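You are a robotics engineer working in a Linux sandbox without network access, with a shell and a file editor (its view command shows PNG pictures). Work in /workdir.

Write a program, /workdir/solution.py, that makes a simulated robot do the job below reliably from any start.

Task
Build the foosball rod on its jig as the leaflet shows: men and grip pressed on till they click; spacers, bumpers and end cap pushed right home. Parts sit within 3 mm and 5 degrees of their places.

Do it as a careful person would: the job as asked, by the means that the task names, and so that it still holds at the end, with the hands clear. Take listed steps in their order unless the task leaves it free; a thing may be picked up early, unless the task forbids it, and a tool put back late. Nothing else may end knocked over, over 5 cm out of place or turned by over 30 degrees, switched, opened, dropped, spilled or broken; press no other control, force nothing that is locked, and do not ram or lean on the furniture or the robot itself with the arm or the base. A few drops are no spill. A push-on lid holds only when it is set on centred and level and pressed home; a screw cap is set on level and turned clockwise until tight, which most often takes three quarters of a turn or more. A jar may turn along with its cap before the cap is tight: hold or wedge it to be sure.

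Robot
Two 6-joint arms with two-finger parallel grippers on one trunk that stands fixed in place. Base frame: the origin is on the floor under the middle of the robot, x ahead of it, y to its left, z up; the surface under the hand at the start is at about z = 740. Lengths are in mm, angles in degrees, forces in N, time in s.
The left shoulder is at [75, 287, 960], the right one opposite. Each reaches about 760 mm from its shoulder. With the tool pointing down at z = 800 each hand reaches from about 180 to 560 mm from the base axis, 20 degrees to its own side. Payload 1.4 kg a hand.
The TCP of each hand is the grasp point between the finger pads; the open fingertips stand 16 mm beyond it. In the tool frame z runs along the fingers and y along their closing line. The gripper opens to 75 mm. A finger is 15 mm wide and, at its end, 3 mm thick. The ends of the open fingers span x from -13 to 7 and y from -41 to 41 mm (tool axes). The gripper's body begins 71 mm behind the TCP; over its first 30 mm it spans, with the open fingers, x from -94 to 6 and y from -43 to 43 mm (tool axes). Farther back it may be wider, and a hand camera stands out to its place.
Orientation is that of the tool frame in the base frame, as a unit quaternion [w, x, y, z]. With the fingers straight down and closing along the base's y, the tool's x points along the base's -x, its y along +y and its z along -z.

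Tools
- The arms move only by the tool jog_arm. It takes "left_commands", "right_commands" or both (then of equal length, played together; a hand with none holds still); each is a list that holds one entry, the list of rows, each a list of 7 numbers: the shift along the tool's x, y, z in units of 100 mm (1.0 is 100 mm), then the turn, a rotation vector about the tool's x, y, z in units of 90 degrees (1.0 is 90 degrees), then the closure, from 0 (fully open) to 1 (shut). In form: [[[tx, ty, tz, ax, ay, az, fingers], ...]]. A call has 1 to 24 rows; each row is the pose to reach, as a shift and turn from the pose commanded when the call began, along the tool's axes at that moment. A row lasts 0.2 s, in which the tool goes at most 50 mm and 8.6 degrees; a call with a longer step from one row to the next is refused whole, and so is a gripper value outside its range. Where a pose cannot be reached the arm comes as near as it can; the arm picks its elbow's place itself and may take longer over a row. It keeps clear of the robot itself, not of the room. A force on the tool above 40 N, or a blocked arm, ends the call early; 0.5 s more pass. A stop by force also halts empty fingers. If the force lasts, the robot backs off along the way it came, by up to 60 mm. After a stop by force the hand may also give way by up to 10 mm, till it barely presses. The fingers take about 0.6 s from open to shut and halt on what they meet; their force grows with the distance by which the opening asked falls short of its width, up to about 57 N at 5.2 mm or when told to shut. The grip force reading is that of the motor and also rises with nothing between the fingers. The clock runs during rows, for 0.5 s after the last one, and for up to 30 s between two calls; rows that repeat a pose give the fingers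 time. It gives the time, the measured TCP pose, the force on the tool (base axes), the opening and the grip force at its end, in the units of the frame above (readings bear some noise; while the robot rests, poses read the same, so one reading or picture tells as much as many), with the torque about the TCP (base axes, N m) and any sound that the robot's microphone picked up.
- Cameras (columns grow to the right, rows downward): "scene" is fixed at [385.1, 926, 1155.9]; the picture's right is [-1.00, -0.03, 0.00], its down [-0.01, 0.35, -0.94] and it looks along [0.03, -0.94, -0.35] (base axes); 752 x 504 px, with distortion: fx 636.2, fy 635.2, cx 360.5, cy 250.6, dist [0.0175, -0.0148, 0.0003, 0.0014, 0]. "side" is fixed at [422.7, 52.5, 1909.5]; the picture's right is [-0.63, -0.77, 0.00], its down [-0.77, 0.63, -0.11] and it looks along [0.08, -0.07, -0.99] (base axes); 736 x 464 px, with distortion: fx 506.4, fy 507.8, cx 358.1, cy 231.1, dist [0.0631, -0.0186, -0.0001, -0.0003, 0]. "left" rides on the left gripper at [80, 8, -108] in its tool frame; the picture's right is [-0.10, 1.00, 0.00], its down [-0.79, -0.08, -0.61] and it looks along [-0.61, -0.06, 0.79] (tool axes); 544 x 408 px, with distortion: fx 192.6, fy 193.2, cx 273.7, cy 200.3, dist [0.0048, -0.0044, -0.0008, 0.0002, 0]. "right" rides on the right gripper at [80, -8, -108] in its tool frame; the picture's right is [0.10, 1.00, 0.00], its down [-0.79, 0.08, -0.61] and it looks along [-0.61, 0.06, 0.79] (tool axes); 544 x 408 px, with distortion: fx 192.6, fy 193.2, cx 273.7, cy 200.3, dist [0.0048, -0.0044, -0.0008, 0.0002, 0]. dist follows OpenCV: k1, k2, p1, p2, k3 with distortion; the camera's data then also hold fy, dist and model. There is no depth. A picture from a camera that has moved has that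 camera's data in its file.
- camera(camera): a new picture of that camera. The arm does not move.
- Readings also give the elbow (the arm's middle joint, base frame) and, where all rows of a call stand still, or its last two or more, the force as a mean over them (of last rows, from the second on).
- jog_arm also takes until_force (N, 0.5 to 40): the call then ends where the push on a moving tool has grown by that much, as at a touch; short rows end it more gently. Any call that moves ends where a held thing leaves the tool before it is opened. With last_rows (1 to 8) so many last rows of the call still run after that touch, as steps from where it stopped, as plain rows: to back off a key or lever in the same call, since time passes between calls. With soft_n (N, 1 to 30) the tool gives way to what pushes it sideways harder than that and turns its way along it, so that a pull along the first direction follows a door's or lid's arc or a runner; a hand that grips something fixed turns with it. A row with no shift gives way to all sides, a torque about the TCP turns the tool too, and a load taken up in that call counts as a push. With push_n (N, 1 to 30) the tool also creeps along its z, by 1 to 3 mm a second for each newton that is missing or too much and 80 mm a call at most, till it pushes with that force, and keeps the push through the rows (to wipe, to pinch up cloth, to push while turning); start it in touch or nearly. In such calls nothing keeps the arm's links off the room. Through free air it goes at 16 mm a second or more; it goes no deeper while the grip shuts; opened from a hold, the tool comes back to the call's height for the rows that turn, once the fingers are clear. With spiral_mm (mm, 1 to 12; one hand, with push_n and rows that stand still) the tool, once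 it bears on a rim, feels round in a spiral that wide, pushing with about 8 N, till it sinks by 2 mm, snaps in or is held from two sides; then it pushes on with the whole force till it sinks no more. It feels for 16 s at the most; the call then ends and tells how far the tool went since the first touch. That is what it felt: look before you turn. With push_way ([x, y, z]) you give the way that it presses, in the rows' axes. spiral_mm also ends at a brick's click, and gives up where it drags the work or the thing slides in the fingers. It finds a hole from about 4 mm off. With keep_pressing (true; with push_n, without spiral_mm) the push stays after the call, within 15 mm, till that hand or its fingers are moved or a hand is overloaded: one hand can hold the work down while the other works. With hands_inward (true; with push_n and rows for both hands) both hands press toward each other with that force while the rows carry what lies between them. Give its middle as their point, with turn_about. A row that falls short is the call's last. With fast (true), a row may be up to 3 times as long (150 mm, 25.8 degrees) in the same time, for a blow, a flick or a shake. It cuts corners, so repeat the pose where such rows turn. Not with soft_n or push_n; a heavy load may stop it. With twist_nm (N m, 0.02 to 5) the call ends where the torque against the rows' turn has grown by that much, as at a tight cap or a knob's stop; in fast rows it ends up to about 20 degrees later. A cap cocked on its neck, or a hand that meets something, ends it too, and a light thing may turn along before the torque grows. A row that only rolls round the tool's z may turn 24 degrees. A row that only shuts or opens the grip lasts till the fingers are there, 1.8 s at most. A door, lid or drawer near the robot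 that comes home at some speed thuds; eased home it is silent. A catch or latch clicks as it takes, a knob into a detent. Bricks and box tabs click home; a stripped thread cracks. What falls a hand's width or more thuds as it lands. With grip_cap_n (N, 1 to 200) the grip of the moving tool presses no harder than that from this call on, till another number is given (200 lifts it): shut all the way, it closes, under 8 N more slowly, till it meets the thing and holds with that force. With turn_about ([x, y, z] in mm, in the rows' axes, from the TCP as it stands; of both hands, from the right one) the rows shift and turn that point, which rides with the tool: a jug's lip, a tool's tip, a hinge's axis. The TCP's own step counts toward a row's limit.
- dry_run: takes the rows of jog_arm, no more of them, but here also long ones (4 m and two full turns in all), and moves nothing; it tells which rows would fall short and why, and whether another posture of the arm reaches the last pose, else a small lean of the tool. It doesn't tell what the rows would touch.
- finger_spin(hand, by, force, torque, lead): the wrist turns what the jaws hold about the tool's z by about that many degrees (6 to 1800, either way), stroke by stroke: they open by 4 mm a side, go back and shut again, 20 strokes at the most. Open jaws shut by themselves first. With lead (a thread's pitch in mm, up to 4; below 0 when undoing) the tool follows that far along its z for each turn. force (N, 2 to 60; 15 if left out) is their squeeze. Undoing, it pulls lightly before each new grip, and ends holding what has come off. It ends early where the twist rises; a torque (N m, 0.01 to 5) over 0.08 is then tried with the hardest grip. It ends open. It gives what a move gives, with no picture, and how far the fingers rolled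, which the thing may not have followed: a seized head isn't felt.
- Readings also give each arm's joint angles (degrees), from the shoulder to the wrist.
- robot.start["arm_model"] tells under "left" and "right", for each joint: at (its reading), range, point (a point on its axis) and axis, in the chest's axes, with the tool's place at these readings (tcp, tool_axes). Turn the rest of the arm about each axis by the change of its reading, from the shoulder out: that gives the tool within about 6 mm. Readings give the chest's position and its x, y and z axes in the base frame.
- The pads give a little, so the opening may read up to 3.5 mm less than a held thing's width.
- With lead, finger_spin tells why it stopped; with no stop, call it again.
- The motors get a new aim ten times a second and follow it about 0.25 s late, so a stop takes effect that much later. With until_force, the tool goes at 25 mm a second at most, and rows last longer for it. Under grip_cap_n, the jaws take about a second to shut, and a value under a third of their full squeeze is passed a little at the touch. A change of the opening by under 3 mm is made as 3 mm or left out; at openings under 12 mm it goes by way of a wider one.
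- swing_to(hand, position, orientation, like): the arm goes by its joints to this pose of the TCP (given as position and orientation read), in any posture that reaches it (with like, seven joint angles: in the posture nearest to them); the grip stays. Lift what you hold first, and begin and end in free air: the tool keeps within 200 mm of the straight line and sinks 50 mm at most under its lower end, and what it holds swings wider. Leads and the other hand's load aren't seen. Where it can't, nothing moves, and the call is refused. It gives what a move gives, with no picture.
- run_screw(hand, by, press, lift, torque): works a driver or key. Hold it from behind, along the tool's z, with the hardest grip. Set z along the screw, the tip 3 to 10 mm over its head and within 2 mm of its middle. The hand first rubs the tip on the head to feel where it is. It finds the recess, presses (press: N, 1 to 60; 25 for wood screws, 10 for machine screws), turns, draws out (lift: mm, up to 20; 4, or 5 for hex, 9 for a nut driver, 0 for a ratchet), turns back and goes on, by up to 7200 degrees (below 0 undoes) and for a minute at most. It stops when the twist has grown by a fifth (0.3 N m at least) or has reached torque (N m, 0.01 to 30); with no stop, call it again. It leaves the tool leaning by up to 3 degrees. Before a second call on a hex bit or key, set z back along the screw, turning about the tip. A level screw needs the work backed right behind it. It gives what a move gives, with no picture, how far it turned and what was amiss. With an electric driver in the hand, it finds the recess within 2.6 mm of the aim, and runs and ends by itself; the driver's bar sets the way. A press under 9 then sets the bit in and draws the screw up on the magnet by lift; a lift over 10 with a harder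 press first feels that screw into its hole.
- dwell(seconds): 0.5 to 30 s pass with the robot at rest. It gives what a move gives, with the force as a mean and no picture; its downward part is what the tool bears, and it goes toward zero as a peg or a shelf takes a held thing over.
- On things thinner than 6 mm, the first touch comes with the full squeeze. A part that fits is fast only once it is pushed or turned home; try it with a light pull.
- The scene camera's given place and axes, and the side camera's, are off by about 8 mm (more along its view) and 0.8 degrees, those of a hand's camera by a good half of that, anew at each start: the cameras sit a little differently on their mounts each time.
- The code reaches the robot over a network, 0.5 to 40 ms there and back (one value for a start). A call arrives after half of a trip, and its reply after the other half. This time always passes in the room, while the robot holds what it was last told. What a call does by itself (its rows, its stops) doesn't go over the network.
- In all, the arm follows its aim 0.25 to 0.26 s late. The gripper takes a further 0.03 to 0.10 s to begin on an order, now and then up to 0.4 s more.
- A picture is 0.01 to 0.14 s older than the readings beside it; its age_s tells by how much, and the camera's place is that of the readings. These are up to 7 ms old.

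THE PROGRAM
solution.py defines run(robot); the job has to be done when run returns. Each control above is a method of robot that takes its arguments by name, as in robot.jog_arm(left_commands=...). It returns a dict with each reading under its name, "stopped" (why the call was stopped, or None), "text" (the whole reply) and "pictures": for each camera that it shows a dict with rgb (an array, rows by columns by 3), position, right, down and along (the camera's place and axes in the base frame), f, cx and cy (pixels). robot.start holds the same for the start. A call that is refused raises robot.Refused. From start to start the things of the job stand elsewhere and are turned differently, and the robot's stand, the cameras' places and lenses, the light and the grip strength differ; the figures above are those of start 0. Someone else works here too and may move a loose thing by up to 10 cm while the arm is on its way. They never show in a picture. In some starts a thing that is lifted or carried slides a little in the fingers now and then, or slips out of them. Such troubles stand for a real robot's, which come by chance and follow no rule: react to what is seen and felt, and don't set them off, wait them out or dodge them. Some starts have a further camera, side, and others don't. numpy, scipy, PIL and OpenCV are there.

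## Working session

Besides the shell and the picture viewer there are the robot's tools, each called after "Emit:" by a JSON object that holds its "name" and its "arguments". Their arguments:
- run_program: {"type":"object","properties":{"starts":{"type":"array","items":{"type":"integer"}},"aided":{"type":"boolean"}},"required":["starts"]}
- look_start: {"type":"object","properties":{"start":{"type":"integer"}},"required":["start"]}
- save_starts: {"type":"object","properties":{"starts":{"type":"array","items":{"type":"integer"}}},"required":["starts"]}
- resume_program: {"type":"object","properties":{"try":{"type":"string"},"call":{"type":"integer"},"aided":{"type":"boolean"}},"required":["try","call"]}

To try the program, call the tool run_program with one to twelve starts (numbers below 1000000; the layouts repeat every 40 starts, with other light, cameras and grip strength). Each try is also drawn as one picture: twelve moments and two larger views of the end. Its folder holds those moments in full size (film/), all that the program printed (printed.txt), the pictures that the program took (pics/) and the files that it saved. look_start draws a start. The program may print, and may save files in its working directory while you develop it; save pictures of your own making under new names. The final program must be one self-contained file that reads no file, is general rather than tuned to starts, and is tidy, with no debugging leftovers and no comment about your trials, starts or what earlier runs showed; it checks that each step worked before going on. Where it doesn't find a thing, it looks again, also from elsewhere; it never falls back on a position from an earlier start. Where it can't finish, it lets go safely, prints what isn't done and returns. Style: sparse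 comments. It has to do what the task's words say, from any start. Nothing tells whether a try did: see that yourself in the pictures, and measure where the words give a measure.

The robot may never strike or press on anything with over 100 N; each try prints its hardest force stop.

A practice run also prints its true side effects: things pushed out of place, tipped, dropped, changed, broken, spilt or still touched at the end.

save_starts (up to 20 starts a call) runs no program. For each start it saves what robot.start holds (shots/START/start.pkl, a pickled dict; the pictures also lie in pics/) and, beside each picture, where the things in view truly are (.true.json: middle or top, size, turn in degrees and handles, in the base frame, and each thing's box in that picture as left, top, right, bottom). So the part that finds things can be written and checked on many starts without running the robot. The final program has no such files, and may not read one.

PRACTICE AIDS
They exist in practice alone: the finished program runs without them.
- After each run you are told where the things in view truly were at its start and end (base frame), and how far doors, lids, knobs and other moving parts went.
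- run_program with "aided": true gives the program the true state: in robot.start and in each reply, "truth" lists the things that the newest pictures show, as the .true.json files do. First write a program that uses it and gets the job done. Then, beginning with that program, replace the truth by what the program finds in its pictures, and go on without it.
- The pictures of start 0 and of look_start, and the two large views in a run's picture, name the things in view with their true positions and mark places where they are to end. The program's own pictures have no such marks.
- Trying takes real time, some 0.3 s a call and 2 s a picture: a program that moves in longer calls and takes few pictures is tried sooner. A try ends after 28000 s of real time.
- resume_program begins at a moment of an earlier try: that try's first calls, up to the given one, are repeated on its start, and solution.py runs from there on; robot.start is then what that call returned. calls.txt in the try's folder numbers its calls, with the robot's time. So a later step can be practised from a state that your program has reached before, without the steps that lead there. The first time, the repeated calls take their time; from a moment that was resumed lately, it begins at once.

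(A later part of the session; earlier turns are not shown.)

```bash
cd /workdir; cat src/e_plan.py
```

```text
# ---------------------------------------------------------------- room for the hand

PIVOT = np.array([0, 0, 9.0])  # where the pads bear on a held thing


def skin(corners, step):
    """Points on the faces of an axis-parallel box."""
    low, high = corners.min(0), corners.max(0)
    points = grid(*(np.linspace(a, b, int((b - a) / step) + 2) for a, b in zip(low, high)))
    return points[((points == low) | (points == high)).any(1)]


def finger_points(width):
    z, share, s, outer = grid((16, 13, 9, 4, -2, -9, -17, -27, -37, -47, -58), np.linspace(0, 1, 7), (-1, 1), (0, 1)).T
    back, thick = -6.2 - 1.19 * (16 - z), 1.7 + 0.275 * (16 - z)
    return np.c_[7 + share * (back - 7), s * (width / 2 + outer * thick), z]


def body_points(width):
    wide = max(43, width / 2 + 27)
    return np.r_[skin(box(-94, 7, -wide, wide, -101, -62), 22), skin(box(68, 94, -20, 20, -122, -95), 14),
                 skin(box(-80, -8, -35, 35, -200, -120), 45)]


class Relief:
    """The heights of the table and what stands on it, on a millimetre grid, with the leaflet as a slope behind the jig."""

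    CORNER = np.array([-400, -760])

    def __init__(self, bodies):
        self.top, self.maps = np.zeros((1520, 760), np.float32), {}
        self.top[:, :TABLE_EDGE - 3 - self.CORNER[0]] = -200
        for p in sorted((carry(M, p) for shape, M in bodies for p in shape.parts), key=lambda p: p[:, 2].max()):
            outline = cv2.convexHull(np.round((p[:, :2] - self.CORNER) * 8).astype(np.int32))
            cv2.fillConvexPoly(self.top, outline, float(p[:, 2].max()), shift=3)
        behind = self.top[360:-360, 145 - self.CORNER[0]:]
        behind[:] = np.maximum(behind, np.minimum(np.arange(behind.shape[1]) * 2.2, 330))

    def clearance(self, points, margin):
        """How far the lowest of the points is over whatever lies within margin mm of it."""
        if margin not in self.maps:
            form = cv2.MORPH_ELLIPSE if margin < 5 else cv2.MORPH_RECT
            self.maps[margin] = cv2.dilate(self.top, cv2.getStructuringElement(form, (2 * margin + 1,) * 2))
        x, y = (np.clip(points[..., k] - self.CORNER[k] + 0.5, 0, self.top.shape[1 - k] - 1).astype(np.int32) for k in (0, 1))
        return (points[..., 2] - self.maps[margin][y, x]).min(-1)

    def crowding(self, tools, width):
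        """A cost that grows as the hand at each pose nears other things and is infinite where it would hit them."""
        fingers, body = carry(tools, finger_points(width)), carry(tools, body_points(width))
        return (np.where((self.clearance(fingers, 0) < -0.5) | (self.clearance(body, 8) < 4), np.inf, 0)
                + 0.8 * (self.clearance(fingers, 2) < -0.5) + 0.2 * (self.clearance(fingers, 4) < -0.5))


def tool_at(tip, lean, yaw=0, tilt=0):
    """Tool poses with the middle of the fingertips at tip, leaning away from the camera, tilted sideways and turned."""
    return pose(tip, rz(yaw) @ rx(tilt) @ ry(-np.asarray(lean, float)) @ DOWN) @ pose([-0.4, 0, -16])


def upward(tool):
    """The steepest way that keeps the jaws on either side of what is between them."""
    return unit(EZ - tool[:3, 1] * tool[2, 1])


def access(arm, tools, relief, openings):
    """The cost of bringing the open hand down to each pose."""
    cost = np.where(place(tools @ arm.mount)[..., 2] > 0, arm.strain(tools), np.inf)
    good = np.isfinite(cost)
    if good.any():
        cost[good] += arm.strain(shifted(tools[good], EZ * 40))
    openings = np.broadcast_to(openings, cost.shape)
    for opening in np.unique(openings):
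        good = np.isfinite(cost) & (openings == opening)
        if good.any():
            cost[good] += relief.crowding(tools[good], opening)
    return cost


def bycatch(tools, openings, thing):
    """A cost that grows with how far the jaws, as they shut at each pose, would overlap that other thing."""
    x, y, z = np.moveaxis(carry(inv(tools) @ thing.pose, thing.shape.points[::9]), -1, 0)
    overlap = np.min([x - np.interp(-z, -SECTIONS[:, 0], SECTIONS[:, 1]), 7 - x, 16 - z], 0)
    swept = np.abs(np.abs(y) + 4 - openings[:, None] / 2) < 4
    return np.clip((overlap + 1) * swept, 0, 6).max(1)


class Grasps:
    """Ways to take a thing: tool poses in its frame, costs, openings, and which of them suit its fitting."""

    def __init__(self, *families):
        columns = zip(*([tools, *np.broadcast_arrays(*rest, tools[:, 0, 0])[:3]] for tools, *rest in families))
        self.tools, self.costs, self.openings, self.final = map(np.concatenate, columns)


def shell_grasps(kind):
    """Best across the torso with the camera over the foot, clear of walls and rod; else askew, by legs or foot, or from another side."""
    floor = MIDDLES[kind][2] - 7
    lean = np.array([0, 6, 12, 20, 28, 35, 41, 46, 50, 54, 58])
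    x = -1 + 0 * lean if kind == "plain" else np.interp(lean, (0, 35, 50), (-18, -11.5, -10.5))
    tips = np.c_[x, 0 * x, floor + (1.5 if kind == "plain" else 2.5) + 6.6 * sin(lean)]
    families = [(tool_at(tips, lean), np.abs(lean - 20) / 100 + extra, opening, True) for opening, extra in ((44, 0), (37, 0.5))]
    for roll, x, width, extra in ((0, -4, 30, 0.1), (0, -36, 20, 0.8), (0, -66, 22, 1.6), (180, -4, 30, 0.6), (180, 8, 30, 0.6),
                                  (180, -66, 22, 1), (90, -4, 14, 0.6), (-90, -4, 14, 0.6)):
        for skew in (0, 20, 35, 50):
            lean, yaw, way = grid((-35, -20, -10, 0, 12, 25, 36, 45, 50), (0, 180), {-skew, skew}).T
            tips = np.c_[x + 0 * lean, 0 * lean, floor + 1.5 + 6.6 * np.abs(sin(lean))]
            opening = min(75, round((width + 16 * sin(skew)) / cos(skew) + 11))
            tools = twist(np.r_[ORIGIN, roll * EX], MIDDLES[kind]) @ tool_at(tips, lean, yaw + way)
            families.append((tools, np.abs(lean - 10) / 100 + extra + skew / 15, opening, False))
    return Grasps(*families)


def tube_grasps(kind):
    """Across the sides, at a slant to the axis that is small for fitting; else, for a ring, by its faces."""
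    shape, ways = SHAPES[kind], []
    for slant, lead, cost in ((10, 0.4, 0), (0, 0.4, 0.1), (20, 0.4, 0.1), (-15, 0.4, 1), (30, 0.4, 1), (40, 0.2, 1.2), (50, 0.2, 1.5),
                              (40, 0.7, 1.6), (50, 0.7, 1.9), (70, 0.2, 3), (90, 0.2, 3), (70, 0.9, 3.3), (90, 0.9, 3.3)):
        tip = pose([-7 * cos(slant), 0, shape.half * (1 - lead) - 6.6 * cos(slant)], ry(slant - 90))
        ways.append((tip, cost, 2 * shape.radius, slant <= 50))
        ways.append((rx(180) @ tip, cost + 0.5 * (not shape.bore), 2 * shape.radius, slant <= (50 if shape.bore else 10)))
    if shape.bore:
        ways += [(rx(flip) @ pose([-2, 0, 0], ry(-90) @ rz(90)), 3, 2 * shape.half, False) for flip in (0, 180)]
    return Grasps(*((rz(np.arange(0, 360, 15)) @ tip @ pose([-0.4, 0, -16]), cost + tight, round(width + room), suits)
                    for tip, cost, width, suits in ways for room, tight in ((14, 0), (7, 0.5))))


def pushed(M, middle, point, way, length):
    """The poses, 5 mm apart, of a thing on the table that is pushed at a point and turns on its friction."""
    poses = []
    for k in range(length // 5):
        lever = np.cross(EZ, point + 5 * k * way - middle)
        spin = 5 * lever @ way / (30 ** 2 + lever @ lever)
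        shift = 5 * way - spin * lever
        M, middle = twist(np.r_[shift, np.degrees(spin) * EZ], middle) @ M, middle + shift
        poses.append(M)
    return np.array(poses)


def as_gripped(kind, M):
    """How a thing at M in the tool's frame lies once the jaws have squared it; a tube's mouth leads and its x points to the hand."""
    if kind in MIDDLES:
        across = M[:3, 1 + np.abs(M[1, 1:3]).argmax()]
        axis = np.cross(across, EY * np.sign(across[1]))
        M = twist(np.r_[ORIGIN, unit(axis) * np.degrees(np.arcsin(norm(axis)))], PIVOT) @ M
        return shifted(M, -EY * carry(M, MIDDLES[kind])[1])
    axis = M[:3, 2]
    if abs(axis[1]) > 0.7:
        return pose(place(M) * [1, 0, 1], np.c_[-EZ, -EX, EY])
    axis = unit(axis * [1, 0, 1])
    if SHAPES[kind].bore and axis[0] + 0.3 * axis[2] < 0:
        axis = -axis
    y = EY if axis[0] + 0.3 * axis[2] > 0 else -EY
    return pose(place(M) * [1, 0, 1], np.c_[np.cross(y, axis), y, axis])


def on_rod(s, y, roll):
    """Poses of a tube on that side of the rod, its z inward and its x leaning from upright toward the robot."""
    return pose(np.multiply.outer(y, s * EY) + AXIS * EZ, ry(-np.asarray(roll, float)) @ pose(R=np.c_[EZ, -s * EX, -s * EY]))


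GRASPS = {kind: tube_grasps(kind) if kind in TUBES else shell_grasps(kind) for kind in SHAPES if kind != "rod"}
BARE = Relief([])


def hand_points(arm):
    """Points on the hand and what it holds, in the tool's frame."""
    points = [finger_points(max(arm.width, arm.opening))[::3], body_points(75)]
    return np.vstack(points + ([carry(arm.in_hand, arm.held.shape.hull)] if arm.held else []))


def route(arm, M, relief):
    """Poses that lead up, across and down to M, high enough to pass over everything."""
    here, points = arm.goal, hand_points(arm)
    # Round things bounce and roll away if they fall, so they are carried low and slowly.
    pace, room = (22, 13) if arm.held and arm.held.kind in TUBES else (40, 22)
    qa, qb = arm.solve(here)[0], arm.solve(M)[0]
    count = int(max(norm(place(M) - place(here)), np.abs(qb - qa).max() * 5.7) / pace) + 2
    share = (0.5 - 0.5 * cos(np.arange(count + 1) * 180 / count)) * 0.4 + np.linspace(0, 0.6, count + 1)
    path = pose(place(here) + np.outer(share, place(M) - place(here)), arm.model(qa + np.outer(share, qb - qa), arm.errors))
    lack = room - relief.clearance(carry(path, points), 16)
    if lack.max() > 0:
        path[:, 2, 3] = np.maximum(path[:, 2, 3], (path[:, 2, 3] + lack)[lack > 0].max())
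    up, down = (int(d / 22 + 0.8) for d in (path[0, 2, 3] - here[2, 3], path[-1, 2, 3] - M[2, 3]))
    return [*(between(here, path[0], up) if up else []), *path, *([path[-1], *between(path[-1], M, down)] if down else []), M, M]


def viewpoint(arm, point, distance, relief, yaws=(0, -30, 30)):
    """A tool pose whose camera sees the point from as steeply above as the arm allows."""
    lean, yaw, far = grid(np.arange(-15, 46, 7.5), yaws, (1, 1.2)).T
    R = rz(yaw) @ ry(-lean) @ DOWN
    sight = R[:, :3, :3] @ arm.mount[:3, :3] @ unit(np.array([0, -0.33, 1]))
    tools = pose(point - sight * (distance * far)[:, None] - R[:, :3, :3] @ place(arm.mount), R)
    cost = arm.strain(tools) + np.abs(lean) / 40 + np.abs(yaw - yaws[0]) / 150 + (far - 1) * 3
    cost[relief.clearance(carry(tools, hand_points(arm)), 16) < 15] = np.inf
    return tools[cost.argmin()] if np.isfinite(cost.min()) else None
```

```bash
cd /workdir; cat src/f_find.py
```

```text
# ---------------------------------------------------------------- finding things

WOOD_COLOUR = np.array([1, 0.81, 0.6], np.float32)


class Thing:
    def __init__(self, kind, M):
        self.kind, self.shape, self.pose = kind, SHAPES[kind], M
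        self.fitted, self.score = False, 0.0

    @property
    def body(self):
        return self.shape, self.pose

    @property
    def middle(self):
        return carry(self.pose, MIDDLES.get(self.kind, ORIGIN))

    @property
    def flat(self):
        """Whether a shell lies on the table, the right way up."""
        return self.middle[2] < 9.5 and self.pose[2, 2] > cos(4)

    def threaded(self, s):
        """Whether a tube is on that side of the fitted rod."""
        x, y, z = place(self.pose)
        return np.hypot(x, z - AXIS) < 5 and 250 < s * y < ROD_END + self.shape.half


def find_jig(view):
    """The jig's pose in the base frame."""
    bodies = [(JIG, np.eye(4)), (ROD, ROD_REST)]
    trials = grid(np.arange(-60, 61, 6), np.arange(-72, 73, 8), (-16, 0, 16), (-2.4, -0.8, 0.8, 2.4))
    found = []
    for x, y in grid((480, 600, 720), (-130, 20, 170)):
        edges = Edges(view, [(s, pose([x, y, 740]) @ M) for s, M in bodies], most=300)
        if len(edges.uv) > 100:
            poses = pose(trials[:, :3] + [x, y, 740], rz(trials[:, 3]))
            score = view.lined_up(view.project(carry(poses, edges.points - [x, y, 740])), edges.across).mean(1)
            found.append((score.max(), poses[score.argmax()]))
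    fits = [(Fit([view], [(s, J @ M) for s, M in bodies], place(J), spread((10, 10, 8), (0.8, 0.8, 1)), most=500), J)
            for _, J in sorted(found, key=lambda f: -f[0])[:4]]
    fit, J = max(fits, key=lambda f: f[0].score)
    return fit.move @ J


def colours(view):
    """How red, white and black each pixel is, from 0 to 1, against the colour of the wood."""
    if not hasattr(view, "masks"):
        uv = view.project(grid(np.arange(-210, 70, 8), np.arange(-560, 561, 8), [0]))
        u, v = uv[view.inside(uv)].astype(int).T
        rgb = cv2.GaussianBlur(view.rgb.astype(np.float32), (0, 0), 0.6)
        wood = rgb[v, u][view.free[v, u] > 0]
        wood = np.median(wood if len(wood) > 20 else rgb.reshape(-1, 3), 0)
        r, g, b = np.moveaxis(rgb / wood * WOOD_COLOUR, 2, 0)
        # Differences between the channels aren't changed by sheen.
        tan, red, light = (r - b) / 0.4, (r - 1.8 * g + 0.8 * b) / (r - 0.5 * g + 0.1), (r + g + b) / WOOD_COLOUR.sum()
        woody = ((tan > 0.5) & (red < 0.15)).astype(np.float32)
        tan, light = (c * (cv2.blur(woody, (61, 61)) + 0.02) / (cv2.blur(c * woody, (61, 61)) + 0.02) for c in (tan, light))
        view.masks = {RED: np.clip((red - 0.08) / 0.14, 0, 1) * np.clip((r - g - 0.08) / 0.08, 0, 1),
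                      WHITE: np.clip((0.6 - tan / np.maximum(light, 1)) / 0.25, 0, 1) * np.clip((light - 0.8) / 0.2, 0, 1),
                      BLACK: np.clip((0.46 - tan) / 0.24, 0, 1) * np.clip((0.95 - light) / 0.2, 0, 1)}
    return view.masks


def evidence(view, material, others):
    """For each pixel, 1 where it has that colour, -1 where it hasn't and 0 where that tells nothing."""
    mask = colours(view)[material]
    table = np.zeros(mask.shape, np.uint8)
    rim = np.r_[grid(np.linspace(TABLE_EDGE, 150, 30), (-595, 595), [0]), grid((TABLE_EDGE, 150), np.linspace(-595, 595, 60), [0])]
    cv2.fillConvexPoly(table, cv2.convexHull(view.project(rim).astype(np.int32)), 1)
    alike = [(shape, M) for shape, M in others if material in shape.material or shape is ROD
             or (material == WHITE and shape is SHAPES["striped"])]
    telling = view.free * table * (1 - cv2.dilate(view.outline(alike), np.ones((2, 2))))
    if material == WHITE:
        size = int(30 * view.f[0] / view.eye[2])
        glare = cv2.blur(mask * telling, (2 * size,) * 2) / (cv2.blur(telling, (2 * size,) * 2) + 0.1) > 0.33
        telling = telling * (1 - cv2.dilate(glare.astype(np.uint8), np.ones((size, size))))
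    return (2 * mask - 1) * telling


def best_views(views, points, count=2):
    """The views that show most of the points, and largest."""
    def worth(view):
        uv = view.project(points)
        return (view.inside(uv) * view.sample(view.free, uv)).mean() ** 2 / norm(view.eye - points.mean(0))
    return sorted(views, key=worth, reverse=True)[:count]


def plan_form(yaw):
    """A shell's outline about its middle, on a 2.5 mm grid."""
    form = np.zeros((57, 57), np.uint8)
    for part in SHAPES["plain"].parts:
        corners = carry(rz(yaw), part - MIDDLES["plain"])[:, :2] / 2.5 + 28
        cv2.fillConvexPoly(form, cv2.convexHull(np.round(corners * 8).astype(np.int32)), 1, shift=3)
    return form.astype(np.float32)


FORMS = [plan_form(yaw) for yaw in range(0, 360, 6)]


def shell_matches(views, others, z):
    """Where a shell's outline at height z covers red that the bodies don't account for: match, middle and yaw, best first."""
    xs, ys = np.arange(-300, 170, 2.5), np.arange(-680, 680, 2.5)
    points = np.stack([*np.meshgrid(xs, ys), np.full((len(ys), len(xs)), z)], -1)
    total, weight = 0, 1e-4
    for view in views:
        sign = evidence(view, RED, others)
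        sign = np.maximum(sign, np.minimum(2 * colours(view)[WHITE] - 1, cv2.dilate(sign, np.ones((9, 9)))) * (sign != 0))
        uv, far = view.project(points), norm(points - view.eye, axis=-1)
        value = view.sample(sign, uv) * view.inside(uv) * (view.eye[2] / far) ** 4 * (300 / far) ** 2
        total, weight = total + np.maximum(value, 0), weight + np.abs(value)
    red = (total / weight).astype(np.float32)
    scores = np.array([cv2.filter2D(red, -1, (1.6 * f - 0.6 * cv2.dilate(f, np.ones((7, 7)))) / f.sum(), borderType=0) for f in FORMS])
    matches = []
    while scores.max() > 0.3 and len(matches) < 12:
        k, j, i = np.unravel_index(scores.argmax(), scores.shape)
        matches.append((scores.max(), points[j, i], 6 * k))
        rows = slice(max(j - 60, 0), j + 60)
        taken = np.zeros_like(red)
        taken[j, i] = 1
        taken = cv2.filter2D(taken[rows], -1, FORMS[k][::-1, ::-1].copy(), borderType=0)
        for form, score in zip(FORMS, scores):
            score[rows] -= 2 * cv2.filter2D(taken, -1, form / form.sum(), borderType=0)
    return matches


def match_shell(kinds, rolls, point, yaw, slack, views, others):
    """The shell, of those kinds and rolled by one of those angles, that best fits the views near a match."""
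    best, options = best_views(views, point + box(-40, 40, -40, 40, 0, 1), 3 if len(rolls) > 1 else 2), []
    for kind, roll, end in itertools.product(sorted(set(kinds)), rolls, (0, 180)):
        thing = Thing(kind, pose(point, rz(yaw + end) @ rx(roll)) @ pose(-MIDDLES[kind]))
        fit = Fit(best, [thing.body], point, spread(*slack, rz(yaw)), others, most=200)
        thing.pose = fit.move @ thing.pose
        sunk = max(-2.5 - carry(thing.pose, thing.shape.hull)[:, 2].min(), 0)
        thing.score = fit.score * min(fit.count / 120, 1) - 0.06 * (roll != 0) - 0.03 * sunk
        options.append(thing)
    print("   shell", point, yaw, *(f"{t.score:.2f}" for t in options))  #D
    return max(options, key=lambda t: t.score)


def find_shells(kinds, views, others):
    """Shells of the wanted kinds: first those that lie flat on the table, then any at other heights and slants."""
    kinds, found = [kind for kind in kinds if kind in MIDDLES], []

    def bodies():
        return [*others, *(t.body for t in found)]

    for _, point, yaw in shell_matches(views, others, 7) if kinds else []:
        thing = kinds and match_shell(kinds, [0], point, yaw, ((4, 4, 1), (1, 1, 4)), views, bodies())
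        if thing and thing.score > 0.53:
            found.append(thing)
            kinds.remove(thing.kind)
    while kinds:
        matches = sorted((m for z in (7, 19, 34, 52) for m in shell_matches(views, bodies(), z)[:2]), key=lambda m: -m[0])
        options = [match_shell(kinds, (0, 180, 90, -90), point, yaw, ((5, 4, 5), (12, 9, 5)), views, bodies())
                   for _, point, yaw in matches[:3]]
        thing = max(options, key=lambda t: t.score, default=None)
        if thing is None or thing.score < 0.33:
            break
        found.append(thing)
        kinds.remove(thing.kind)
    return found


def laid_flat(kind, M):
    """The pose in which a shell that is let go at M, with its lower end on the table, comes to lie."""
    end = np.array([FOOT if M[2, 0] > 0 else HEAD, 0, MIDDLES[kind][2]])
    return pose([*carry(M, end)[:2], 7], rz(angle(*M[:2, 0]))) @ pose(-end)


def along(centre, axis):
    """The pose of a tube with that middle and axis, its y level."""
    y = unit(np.cross(EZ + [1e-6, 0, 0], axis))
    return pose(centre, np.stack([np.cross(y, axis), y, axis], -1))


def ribbing(view, poses):
    """Square mm of a bumper, at each pose, on which the picture's lines run round its axis as its ribs and bore do."""
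    rings = (12.8, -4.5, 0), (12.8, 0, 0), (12.8, 4.5, 0), (8.5, -10, -1), (8.5, 10, 1)
    points = np.vstack([circle(r, z, 16) for r, z, _ in rings])
    normals = np.vstack([circle(1 - abs(face), face, 16) for _, _, face in rings])
    uv, ahead = (view.project(carry(poses @ rz(a), points)) for a in (0, 2))
    facing = (unit(carry(inv(poses), view.eye)[:, None] - points) * normals).sum(-1)
    return 18 * (np.clip(facing * 1.3 - 0.3, 0, 1) * view.lined_up(uv, unit(ahead - uv)[..., ::-1] * [1, -1])).sum(1)


def supports(bodies):
    """What a loose thing could rest on."""
    return Relief([(shape, M) for shape, M in bodies if shape is not ROD])


def match_tube(shape, views, signs, others, centre, scatter):
    """The pose near centre at which the tube's outline covers most of its colour and least else, and that area in square mm."""
    rng, size, samples = np.random.default_rng(0), np.hypot(shape.radius, shape.half), []
    highest = 2 - supports(others).clearance(centre[None] * [1, 1, 0], int(size + 2 * scatter))
    for view, sign in zip(views, signs):
        far = norm(view.eye - centre)
        across = unit(np.cross(view.eye - centre, [EX, np.cross(view.eye - centre, EX)]))
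        disc = rng.permutation(grid(*[np.linspace(-1, 1, 34)] * 2))
        points = centre + disc[norm(disc, axis=1) < 1] @ across * (size + 2 * scatter)
        uv, rays = view.project(points), unit(points - view.eye)
        value = view.sample(sign, uv) * view.inside(uv) * (cast(others, view.eye, rays)[0] > far - 4)
        samples.append((view.eye, rays[value != 0].astype(np.float32), value[value != 0] * ((size + 2 * scatter) * 2 / 33) ** 2))

    def score(trials):
        c, a = trials[:, :3].astype(np.float32), unit(trials[:, 3:]).astype(np.float32)
        lowest = c[:, 2] - shape.half * np.abs(a[:, 2]) - shape.radius * np.hypot(a[:, 0], a[:, 1])
        total = -10 * (lowest - lowest.clip(0, highest)) ** 2
        for eye, rays, value in samples:
            w = eye.astype(np.float32) - c
            s, slope = (w * a).sum(1, keepdims=True), a @ rays.T + 1e-7
            A, B, C = 1.00001 - slope ** 2, w @ rays.T - s * slope, (w * w).sum(1, keepdims=True) - s * s
            t0, t1 = (-shape.half - s) / slope, (shape.half - s) / slope
            nearest, first, last = (np.sqrt(np.abs((A * t + 2 * B) * t + C))
                                    for t in (np.clip(-B / A, np.minimum(t0, t1), np.maximum(t0, t1)), t0, t1))
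            cover = np.clip(np.minimum(shape.radius - nearest, np.maximum(first, last) - shape.bore + 9 * (not shape.bore)) * 0.7 + 0.5, 0, 1)
            total = total + cover @ value / len(samples)
        if shape is SHAPES["bumper"]:
            total = total + sum(ribbing(view, along(c, a)) for view in views) / len(views)
        return total

    axes = unit(rng.standard_normal((400, 3)) * ([1, 1, 0.2] if shape.half > 20 else 1))
    trials = np.c_[centre + rng.standard_normal((400, 3)) * scatter * 0.6, axes]
    for k in range(7):
        best = trials[np.argsort(-score(trials))[:max(8, 30 - 5 * k)]]
        noise = rng.standard_normal((160, 6)) * np.r_[[scatter * 0.5] * 3, [3 / size] * 3] * 0.68 ** k
        trials = np.r_[best, best[rng.integers(len(best), size=160)] + noise]
        trials[:, 3:] = unit(trials[:, 3:])
    return along(best[0, :3], best[0, 3:]), float(score(best[:1])[0])


def at_rest(kind, M):
    """The pose of a loose tube, set level or upright where it nearly is, and down on what bears it."""
    shape, (x, y, z), axis = SHAPES[kind], place(M), M[:3, 2]
    # On the open table there is nothing to lean on.
    lean, height = (25, 8) if x > -90 and abs(y) > 330 else (8, 4)
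    axis = unit(axis * ([1, 1, 0] if abs(axis[2]) < sin(lean - 1) else EZ if abs(axis[2]) > cos(lean + 2) else 1))
    floor = 3.3 * (-198 < x < -110 and 350 < abs(y) < 440)
    levels = np.array([floor + shape.half * abs(axis[2]) + shape.radius * norm(axis[:2]), CRADLES[kind][2], z + height])
    k = np.abs(levels - z).argmin()
    a = np.cross(M[:3, 2], axis)
    return pose([x, y, levels[k] if k < 2 else z], turn(np.degrees(a)) @ M[:3, :3])


def mouth_first(shape, M, views, others):
    """The pose of a cap or grip, turned so that its z leaves the end that shows a dark bore."""
    vote = -(0.12 if M[2, 3] > 24 else 0.02) * np.sign(M[1, 3]) * M[1, 2]
    for end in (1, -1):
        total, weight = 0, 0.1
        for view in views:
            bore, rim = (carry(M, circle(r, end * shape.half, 12)) for r in (4.5, shape.radius / 2 + 4))
            facing, far = end * unit(view.eye - bore.mean(0)) @ M[:3, 2], norm(bore - view.eye, axis=1)
            if (facing > 0.2 and view.inside(view.project(rim)).all()
                    and (cast([*others, *view.hand], view.eye, unit(bore - view.eye))[0] > far).all()):
                dark, light = (np.percentile(view.sample(view.light, view.project(points)), 30) + 3 for points in (bore, rim))
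                w = (facing * 300 / far[0]) ** 2
                total, weight = total + w * np.clip(0.87 - dark / light, -0.15, 0.3), weight + w
        vote += end * total / weight
        print(f"      end {end * M[:3, 2].round(1)} {total / weight:.2f} {weight:.1f}")  #D
    return M if vote > 0 else M @ rx(180)


def explain(kinds, centre, views, others):
    """For each kind, how well such a tube near centre accounts for the views, and that tube."""
    best, options = best_views(views, centre + box(-20, 20, -20, 20, -10, 10), 3), {}
    signs = [evidence(view, SHAPES[kinds[0]].material[0], others) for view in best]
    for kind in set(kinds):
        shape = SHAPES[kind]
        M, area = match_tube(shape, best, signs, others, centre, 18 if kind == "grip" else 6)
        if not shape.bore:
            M = mouth_first(shape, M, views, others)
        fit = Fit(best, [(shape, M)], place(M), spread(1.5, 5), others, most=300, seek=False)
        options[kind] = area * (0.7 + fit.score / 2), Thing(kind, at_rest(kind, fit.move @ M))
        print(f"   tube {centre} {kind} {place(fit.move @ M).round()} {(fit.move @ M)[:3, 2].round(2)} area {area:.0f} fit {fit.score:.2f} {fit.count}")  #D
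    return options


def most_coloured(points, views, material, size, others):
    """The point round which the views show most of a colour that the bodies don't account for, or None."""
    votes, weight = 0, 2e-4
    for view in views:
        uv, far = view.project(points), norm(points - view.eye, axis=1)
        w = view.inside(uv) * view.sample(view.free, uv) * (view.eye[2] / far) ** 2 * (200 / far) ** 2
        blurred = cv2.GaussianBlur(np.maximum(evidence(view, material, others), 0), (0, 0), size * view.f[0] / view.eye[2])
        votes, weight = votes + w * view.sample(blurred, uv), weight + w + 0.01
    return points[(votes / weight).argmax()] if (votes / weight).max() > 0.08 else None


def find_threaded(kind, s, views, others):
    """A tube of that kind on that side of the fitted rod, where its colour shows beside the steel; or None."""
    shape = SHAPES[kind]
    ys = np.arange(HOMES[kind] - shape.half - 3, ROD_END + 2 * shape.half)
    points, total, weight = place(on_rod(s, ys, 0)), 0, 0.1
    for view in views:
        sign, sight = evidence(view, shape.material[0], others), points - view.eye
        for side in (1, -1):
            uv = view.project(points + side * unit(np.cross(sight, EY)) * (shape.radius / 2 + 4.5))
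            value = view.sample(sign, uv) * view.inside(uv) * (150 / norm(sight, axis=1)) ** 2
            total, weight = total + value, weight + np.abs(value)
    profile = ndimage.gaussian_filter1d(ndimage.uniform_filter1d(total / weight, int(2 * shape.half), mode="constant"), 2)
    M = on_rod(s, ys[profile.argmax()], 0)
    fit = Fit(best_views(views, carry(M, shape.hull)), [(shape, M)], place(M), spread((0.3, 2, 0.3), 0.5), others, most=300)
    print(f"   threaded {kind} {s} {ys[profile.argmax()]} {profile.max():.2f} fit {fit.score:.2f} {fit.x[1]:.1f}")  #D
    return Thing(kind, fit.move @ M) if fit.score + profile.max() / 4 > 0.2 else None


def find_pins(views, M):
    """The shift along and the roll about its axis that put the pins of the rod at M on dark spots, and how well."""
    slides = np.arange(-40, 40.1, 0.5)
    slide, roll = grid(slides, np.arange(-90, 90, 3)).T
    poses, pins = M @ pose(np.outer(slide, EY)) @ ry(roll), grid([0], NESTS, (-8.7, 8.7))
    points, total, weight = carry(poses, pins), 0, 0.5
    for view in views:
        sight, uv = view.eye - points, view.project(points)
        facing = (unit(sight) * poses[:, None, :3, 2]).sum(-1) * pins[:, 2] > -2
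        w = facing * view.inside(uv, 10) * view.sample(view.free, uv) * np.minimum(170 / norm(sight, axis=-1), 1) ** 3
        beside = np.minimum(*(view.sample(view.bright, view.project(points + d * M[:3, 1])) for d in (-6, 6)))
        total, weight = total + (w * np.tanh((beside - view.sample(view.bright, uv)) / 0.4)).sum(1), weight + w.sum(1)
    score = ndimage.gaussian_filter((total / weight).reshape(len(slides), -1), 1.5, mode=("nearest", "wrap")).ravel()
    return slide[score.argmax()], roll[score.argmax()], score.max()


def find_tubes(kinds, views, others, lenient):
    """Rings, cap and grip of the wanted kinds, wherever their colour isn't accounted for by the other bodies."""
    def worth(blob):
        return max(area for area, _ in blob.values())

    def likeliest(blob):
        return max(blob.values(), key=lambda option: option[0])[1]

    found = []
    for group, size in ((["grip"], 16), (["spacer"], 5.5), (["bumper", "cap"], 5.5)):
        wanted, blobs, faint, bodies = [kind for kind in kinds if kind in group], [], [], [*others, *(t.body for t in found)]
        points = grid(np.arange(-240, 140, 4), np.arange(-580, 581, 4), (12, 26, 44))
        points = points[supports(bodies).clearance(points[:, None], 16) < 24] if wanted else points
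        for _ in range(len(wanted) + 2):
            known = bodies + [likeliest(blob).body for blob in blobs]
            centre = most_coloured(points, views, TUBES[group[0]][2], size, known) if len(blobs) < len(wanted) else None
            if centre is None:
                break
            blob = explain(wanted, centre, views, known)
            (blobs if worth(blob) > 22 * size else faint).append(blob)
            points = points[norm((points - centre)[:, :2], axis=1) > 12]
        if lenient and len(blobs) < len(wanted):
            blobs += [blob for blob in sorted(faint, key=worth)[-1:] if worth(blob) > 12 * size]
        for k in [*range(len(blobs))] * 2:
            centre, rest = place(likeliest(blobs[k]).pose), [likeliest(blob) for blob in blobs if blob is not blobs[k]]
            if any(norm(place(t.pose) - centre) < 45 for t in rest):
                blobs[k] = explain(wanted, centre, views, bodies + [t.body for t in rest])
        if blobs:
            table = np.array([[blob[kind][0] for kind in wanted] for blob in blobs])
            found += [blobs[i][wanted[j]][1] for i, j in zip(*linear_sum_assignment(-table))]
    return found
```

```bash
cd /workdir; cat src/g_job.py
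```

```text
# ---------------------------------------------------------------- seeing, moving and handling

SLIP = spread((3, 0.5, 4), (1, 10, 1))
NAMES = {"plain": "plain shell", "striped": "striped shell", "spacer": "spacer", "bumper": "bumper", "cap": "end cap", "grip": "grip"}
SQUEEZE = {"spacer": 30, "bumper": 12, "cap": 12, "grip": 25}


class Cell:
    """The two arms, what is known of the things, and the skills that all steps share."""

    def __init__(self, robot):
        self.robot, self.arms = robot, [Arm(robot, name) for name in SIDE]
        self.things, self.rod = [], Thing("rod", ROD_REST)
        self.setbacks, self.checked, self.rng = 0, False, np.random.default_rng(0)

    @property
    def laden(self):
        """Whether the rod's shape stands for the men and all else on it, as it does while they are out of place."""
        return self.rod.shape is not ROD

    def loose(self, kind=None):
        return [t for t in self.things if not t.fitted and kind in (None, t.kind)]

    def bodies(self, but=()):
        things, held = self.loose() if self.laden else self.things, [arm.held for arm in self.arms]
        return [(JIG, np.eye(4)), *(t.body for t in [self.rod, *things] if t not in but and t not in held)]

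    def relief(self, *but):
        return Relief(self.bodies(but))

    def picks(self, arm, thing):
        """The cost of each grasp on the thing, shuffled a little after setbacks so that others get a turn."""
        G, neighbours = GRASPS[thing.kind], [t for t in self.loose() if t is not thing and norm(t.middle - thing.middle) < 130]
        tools, whim = thing.pose @ G.tools, self.rng.random(len(G.costs)) * 0.25 * min(self.setbacks, 4)
        return access(arm, tools, self.relief(thing), G.openings) + sum(bycatch(tools, G.openings, t) for t in neighbours) + G.costs + whim

    # -------- seeing

    def held_shape(self, arm):
        thing = arm.held
        if thing.kind in TUBES and thing.shape.material[0] == BLACK and abs(arm.taken[1, 2]) < 0.7:
            return tube_shape(*TUBES[thing.kind], squash=min(1, arm.width / 2 / thing.shape.radius))
        return thing.shape

    def check_hold(self, arm, view, wide):
        """Sees how the held thing sits: near where it was taken, or else within the wide prior."""
        thing, shape, jig = arm.held, self.held_shape(arm), [(JIG, inv(arm.tool))]
        narrow = spread((0.5, 0.2, 1.3), (0.3, 2, 0.3)) if thing.kind in TUBES else spread((1.2, 0.5, 1.2), (1, 3, 1))
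        view.pose, view.hand = arm.mount, hand_bodies(np.eye(4), arm.width)

        def trial(M, cov, doubt, seek=True, share=1):
            fit = Fit([view], [(shape, M)], PIVOT, cov * share, jig, most=500, seek=seek)
            return fit.score - doubt * (1 + share * fit.surprise ** 2 / 5), fit, M

        trials = [trial(arm.taken, narrow, 0, False), trial(arm.in_hand, narrow, 0.02, False), trial(arm.taken, narrow, 0.03)]
        if wide is not None or max(t[0] for t in trials) < 0.3:
            trials += [trial(arm.in_hand, SLIP if wide is None else wide, 0.09, share=share) for share in (0.25, 1)]
        _, fit, M = max(trials, key=lambda t: t[0])
        print(f"    in hand {[t[1] for t in trials].index(fit)} {fit.score:.2f} {fit.count} {fit.x.round(1)}", *(f"{t[1].score:.2f}" for t in trials))  #D
        thing.score = fit.score
        if fit.score > 0.3:
            arm.in_hand = fit.move @ M
            if fit is not trials[0][1] or fit.surprise > 2.5:
                arm.taken = arm.in_hand

    def look(self, arm, wide=None):
        """Takes a picture, and from it how the held thing sits and where the hand is."""
        view = arm.view()
        if arm.held and arm.held is not self.rod:
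            self.still_held(arm)
            self.check_hold(arm, view, wide)
        loose = self.loose() + [self.rod] * (self.rod.pose is not ROD_REST and not self.rod.fitted)
        fit = arm.locate(view, arm.q, arm.width, self.bodies(loose), [t.body for t in loose if t is not arm.held])
        print(f"    look {arm.name} {fit.score:.2f} {fit.count} {fit.x.round(1)} sd {np.sqrt(np.diag(fit.cov))[:3].round(2)}")  #D
        if arm.held and arm.held is not self.rod:
            arm.held.pose = arm.tool @ arm.in_hand
        return view

    def backwardness(self, arm, view):
        """How much better the held cap or grip suits the view with its chamfered, closed end leading."""
        shape, M = self.held_shape(arm), arm.held.pose
        ahead, back = (Fit([view], [(shape, P)], place(M), spread(1, 2), most=500).score for P in (M, M @ rx(180)))
        print(f"    backward {back - ahead:.2f}")  #D
        return back - ahead

    def still_held(self, arm):
        if arm.held and arm.width < 0.6 * arm.span:
            thing, arm.held = arm.held, None
            self.lose(thing, "slipped out of the hand")

    def lose(self, thing, why):
        self.things.remove(thing)
        raise Trouble(f"the {NAMES[thing.kind]} {why}")

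    def refind(self, thing, view, slack):
        fit = best_fit([view], [thing.body], thing.middle, slack, self.bodies([thing]))
        print(f"    refind {fit.score:.2f} {fit.count} {fit.x.round(1)}")  #D
        if fit.count < 12:
            return
        if fit.score < 0.24:
            self.lose(thing, "isn't where it was expected")
        thing.pose = fit.move @ thing.pose
        if thing.kind in TUBES and thing.pose[2, 3] < 38:
            thing.pose = at_rest(thing.kind, thing.pose)

    def survey(self):
        """Finds the jig, how each arm errs, and the loose parts."""
        jig = find_jig(View(self.robot.start["pictures"]["scene"]))
        print("jig", place(jig).round())  #D
        views = []
        for arm in self.arms:
            arm.base = inv(jig)
            arm.stay()
        for arm in self.arms:
            shots = []
            for y, opening in ((110, 75), (290, 30), (440, 55)):
                self.travel(arm, viewpoint(arm, np.array([-105, y * arm.s, 0]), 320, self.relief()), opening)
                shots.append((arm.view(), arm.q, arm.width))
                arm.find_fingers(shots[-1][0], arm.width)
            print("mount", gap(arm.mount, arm.told_mount).round(1))  #D
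            for shot in shots + shots[:1]:
                fit = arm.locate(*shot, self.bodies(), [])
                print(f"    survey {arm.name} {fit.score:.2f} {fit.count} {fit.x.round(1)}")  #D
            views += [shot[0] for shot in shots]
            arm.stay()
        self.list_parts(views)

    def missing(self):
        kinds = ["plain", "striped"] * 5 + ["spacer", "bumper"] * 2 + ["cap", "grip"]
        for thing in self.things:
            if thing.kind in kinds:
                kinds.remove(thing.kind)
        return kinds

    def views_of(self, arm, point, distance, yaws=(0, -30, 30)):
        """A picture of that place, or none if the camera can't get there."""
        M = viewpoint(arm, np.array(point, float), distance, self.relief(), yaws)
        if M is None:
            return []
        self.travel(arm, M, 75)
        return [self.look(arm)]

    def list_parts(self, views, lenient=False):
        """Keeps the things that the views show in their places and finds the rest, the doubtful ones from near by."""
        for thing in self.loose() if self.rod.fitted or self.laden else self.things[:]:
            best = best_views(views, carry(thing.pose, thing.shape.hull))
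            fit = Fit(best, [thing.body], thing.middle, spread(1, 1), self.bodies([thing]), most=200, seek=False)
            if fit.score < 0.35:
                print(f"   gone {thing.kind} {place(thing.pose).round()} {fit.score:.2f}")  #D
                self.things.remove(thing)
        for arm in self.arms if self.rod.fitted else []:
            kind = next((kind for kind in ("spacer", "bumper", ENDS[arm.name]) if not self.is_on(kind, arm)), None)
            if kind in self.missing():
                near = [view for y in (300, 420) for view in self.views_of(arm, (0, y * arm.s, AXIS), 170)]
                self.things += filter(None, [find_threaded(kind, arm.s, near, self.bodies())])
        doubtful = [t for t in self.add_missing(views, lenient) if t.kind in TUBES or t.score < 0.53 or not t.flat]
        spots = np.array([t.middle for t in doubtful])
        while len(spots):
            near = norm(spots - spots[0], axis=1) < 105
            point, spots = spots[near].mean(0), spots[~near]
            for yaw in (-80, 0, 80):
                views += self.views_of(self.arms[int(point[1] < 0)], point, 190, np.array([1, 0.6]) * yaw * np.sign(point[1]))
        if doubtful:
            self.things = [t for t in self.things if t not in doubtful]
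            self.add_missing(views, lenient)
        print("missing", self.missing())  #D

    def add_missing(self, views, lenient):
        count = len(self.things)
        self.things += find_shells(self.missing(), views, self.bodies())
        self.things += find_tubes(self.missing(), views, self.bodies(), lenient)
        return self.things[count:]

    def is_on(self, kind, arm):
        return any(t.kind == kind and t.fitted and t.threaded(arm.s) for t in self.things)

    def take_stock(self):
        """Looks over the loose parts anew, and from more places while some are missing."""
        views = []
        for k, (x, distance, ys) in enumerate([(-105, 320, (110, 290, 440)), (20, 260, (80, 260, 430)), (-150, 220, (70, 230, 390, 520))]):
            for arm, y in itertools.product(self.arms, ys):
                views += self.views_of(arm, (x, y * arm.s, 0), distance)
            self.list_parts(views, lenient=k == 2)
            if not self.missing():
                return

    # -------- moving

    def park(self, arm):
        home = arm.base @ pose([270, 390 * arm.s, 960], DOWN)
        if norm(place(home) - place(arm.goal)) > 30:
            arm.trim = np.zeros(6)
            arm.follow(route(arm, home, self.relief()))

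    def travel(self, arm, M, opening=None):
        for other in self.arms:
            if other is not arm and arm.s * (M[1, 3] - other.goal[1, 3]) < 330:
                self.park(other)
        path = route(arm, M, self.relief())
        if opening is not None:
            arm.opening = opening
        arm.trim = np.zeros(6)
        if arm.follow(path)["stopped"]:
            self.still_held(arm)
            raise Trouble("the hand was stopped on its way")
        print("    travel", gap(arm.tool, M).round(1))  #D
        # A miss in free air tells how far the robot's commanded pose has strayed from the one kept here.
        share = 1 if norm(gap(arm.tool, M) * [1, 1, 1, 3, 3, 3]) > 9 else 0.3
        arm.aim = links(joints(arm.aim, arm.s)[0] + (arm.q - arm.asked) * share, arm.s)[-1]

    def take(self, arm, thing, grasp, opening):
        """Comes down on the thing, watching it, and shuts the jaws."""
        slack = spread((3, 3, 1), 6) if thing.kind in TUBES else spread((3, 3, 0.7), (1, 1, 3)) if thing.flat else spread((3, 3, 2), 3)
        if thing.kind in TUBES and thing.threaded(arm.s):
            slack = spread((0.3, 3, 0.3), 0.3)
        tool = thing.pose @ grasp
        up = upward(tool)
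        self.travel(arm, shifted(tool @ pose([0, 0, -25]), up * 35), opening)
        self.refind(thing, self.look(arm), slack)
        arm.slide(shifted(thing.pose @ grasp, up * 18), 20)
        self.refind(thing, self.look(arm), slack / 2)
        tool = thing.pose @ grasp
        settle({arm: shifted(tool, up * 18)}, (1.2, 1.2, 4), 2)
        arm.slide(tool, 6)
        settle({arm: tool}, (1.5, 2, 1.5), 2)
        arm.shut(SQUEEZE.get(thing.kind, 200))
        print("    gripped", arm.width, 0, gap(arm.tool, tool).round(1))  #D
        if arm.width < 6:
            self.lose(thing, "wasn't between the jaws")
        arm.held, arm.source, arm.trim, M = thing, tool, np.zeros(6), inv(arm.tool) @ thing.pose
        if thing.kind in ("spacer", "bumper") and arm.width < 2 * thing.shape.half + 1:
            M = pose(place(M), rx(90))
        arm.in_hand = arm.taken = as_gripped(thing.kind, M)

    def pick(self, arm, thing, grasp, opening):
        self.take(arm, thing, grasp, opening)
        arm.slide(shifted(arm.goal, EZ * 30))
        if thing.kind in TUBES:
            self.look(arm, spread((2, 1, 2), (2, 6, 2)))
            return
        skew = angle(np.abs(grasp[1:3, 1]).max(), abs(grasp[0, 1]))
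        self.look(arm, spread((2 + skew / 10, 1 + skew / 20, 2), (2, 6, 2 + skew * 0.4)))
        if thing.score < 0.3:
            arm.slide(shifted(arm.goal, -EZ * 30), 6)
            self.lose(self.let_go(arm), "can't be made out in the hand")

    def let_go(self, arm, force=None):
        """Opens the jaws, at rest or leaning on with a slight force, and draws the hand away."""
        thing = arm.held
        thing.pose = arm.tool @ arm.in_hand
        if force is None:
            arm.stay()
        arm.follow([arm.goal] * 2, ORIGIN if force is None else force)
        wide = 2 * thing.shape.radius if thing.kind in TUBES and abs(arm.in_hand[1, 2]) < 0.7 else arm.width
        arm.grip(wide + 9)
        arm.held, up = None, upward(arm.goal)
        arm.follow([*arm.way(shifted(arm.goal, up * 22), 7)[:-1], *[shifted(arm.goal @ pose([0, 0, -15]), up * 35)] * 2])
        return thing

    def put_down(self, arm, spot):
        self.travel(arm, shifted(spot @ inv(arm.in_hand), EZ * 20))
        self.look(arm, SLIP)
        if arm.held.kind in TUBES:
            settle({arm: shifted(spot @ inv(arm.in_hand), EZ * 12)}, (1.5, 1.5, 4), 2)
        arm.slide(shifted(spot @ inv(arm.in_hand), -EZ * 4), 6)
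        thing, slack = self.let_go(arm), spread((3, 3, 1.5), (3, 3, 4))
        if thing.kind not in TUBES:
            thing.pose, slack = laid_flat(thing.kind, thing.pose), spread((4, 4, 0.7), (1, 1, 5))
        aslant = thing.kind not in TUBES and spot[2, 2] < cos(10)
        for view in self.views_of(arm, thing.middle, 200) if aslant else [self.look(arm)]:
            self.refind(thing, view, slack * (1 + 3 * aslant))
```

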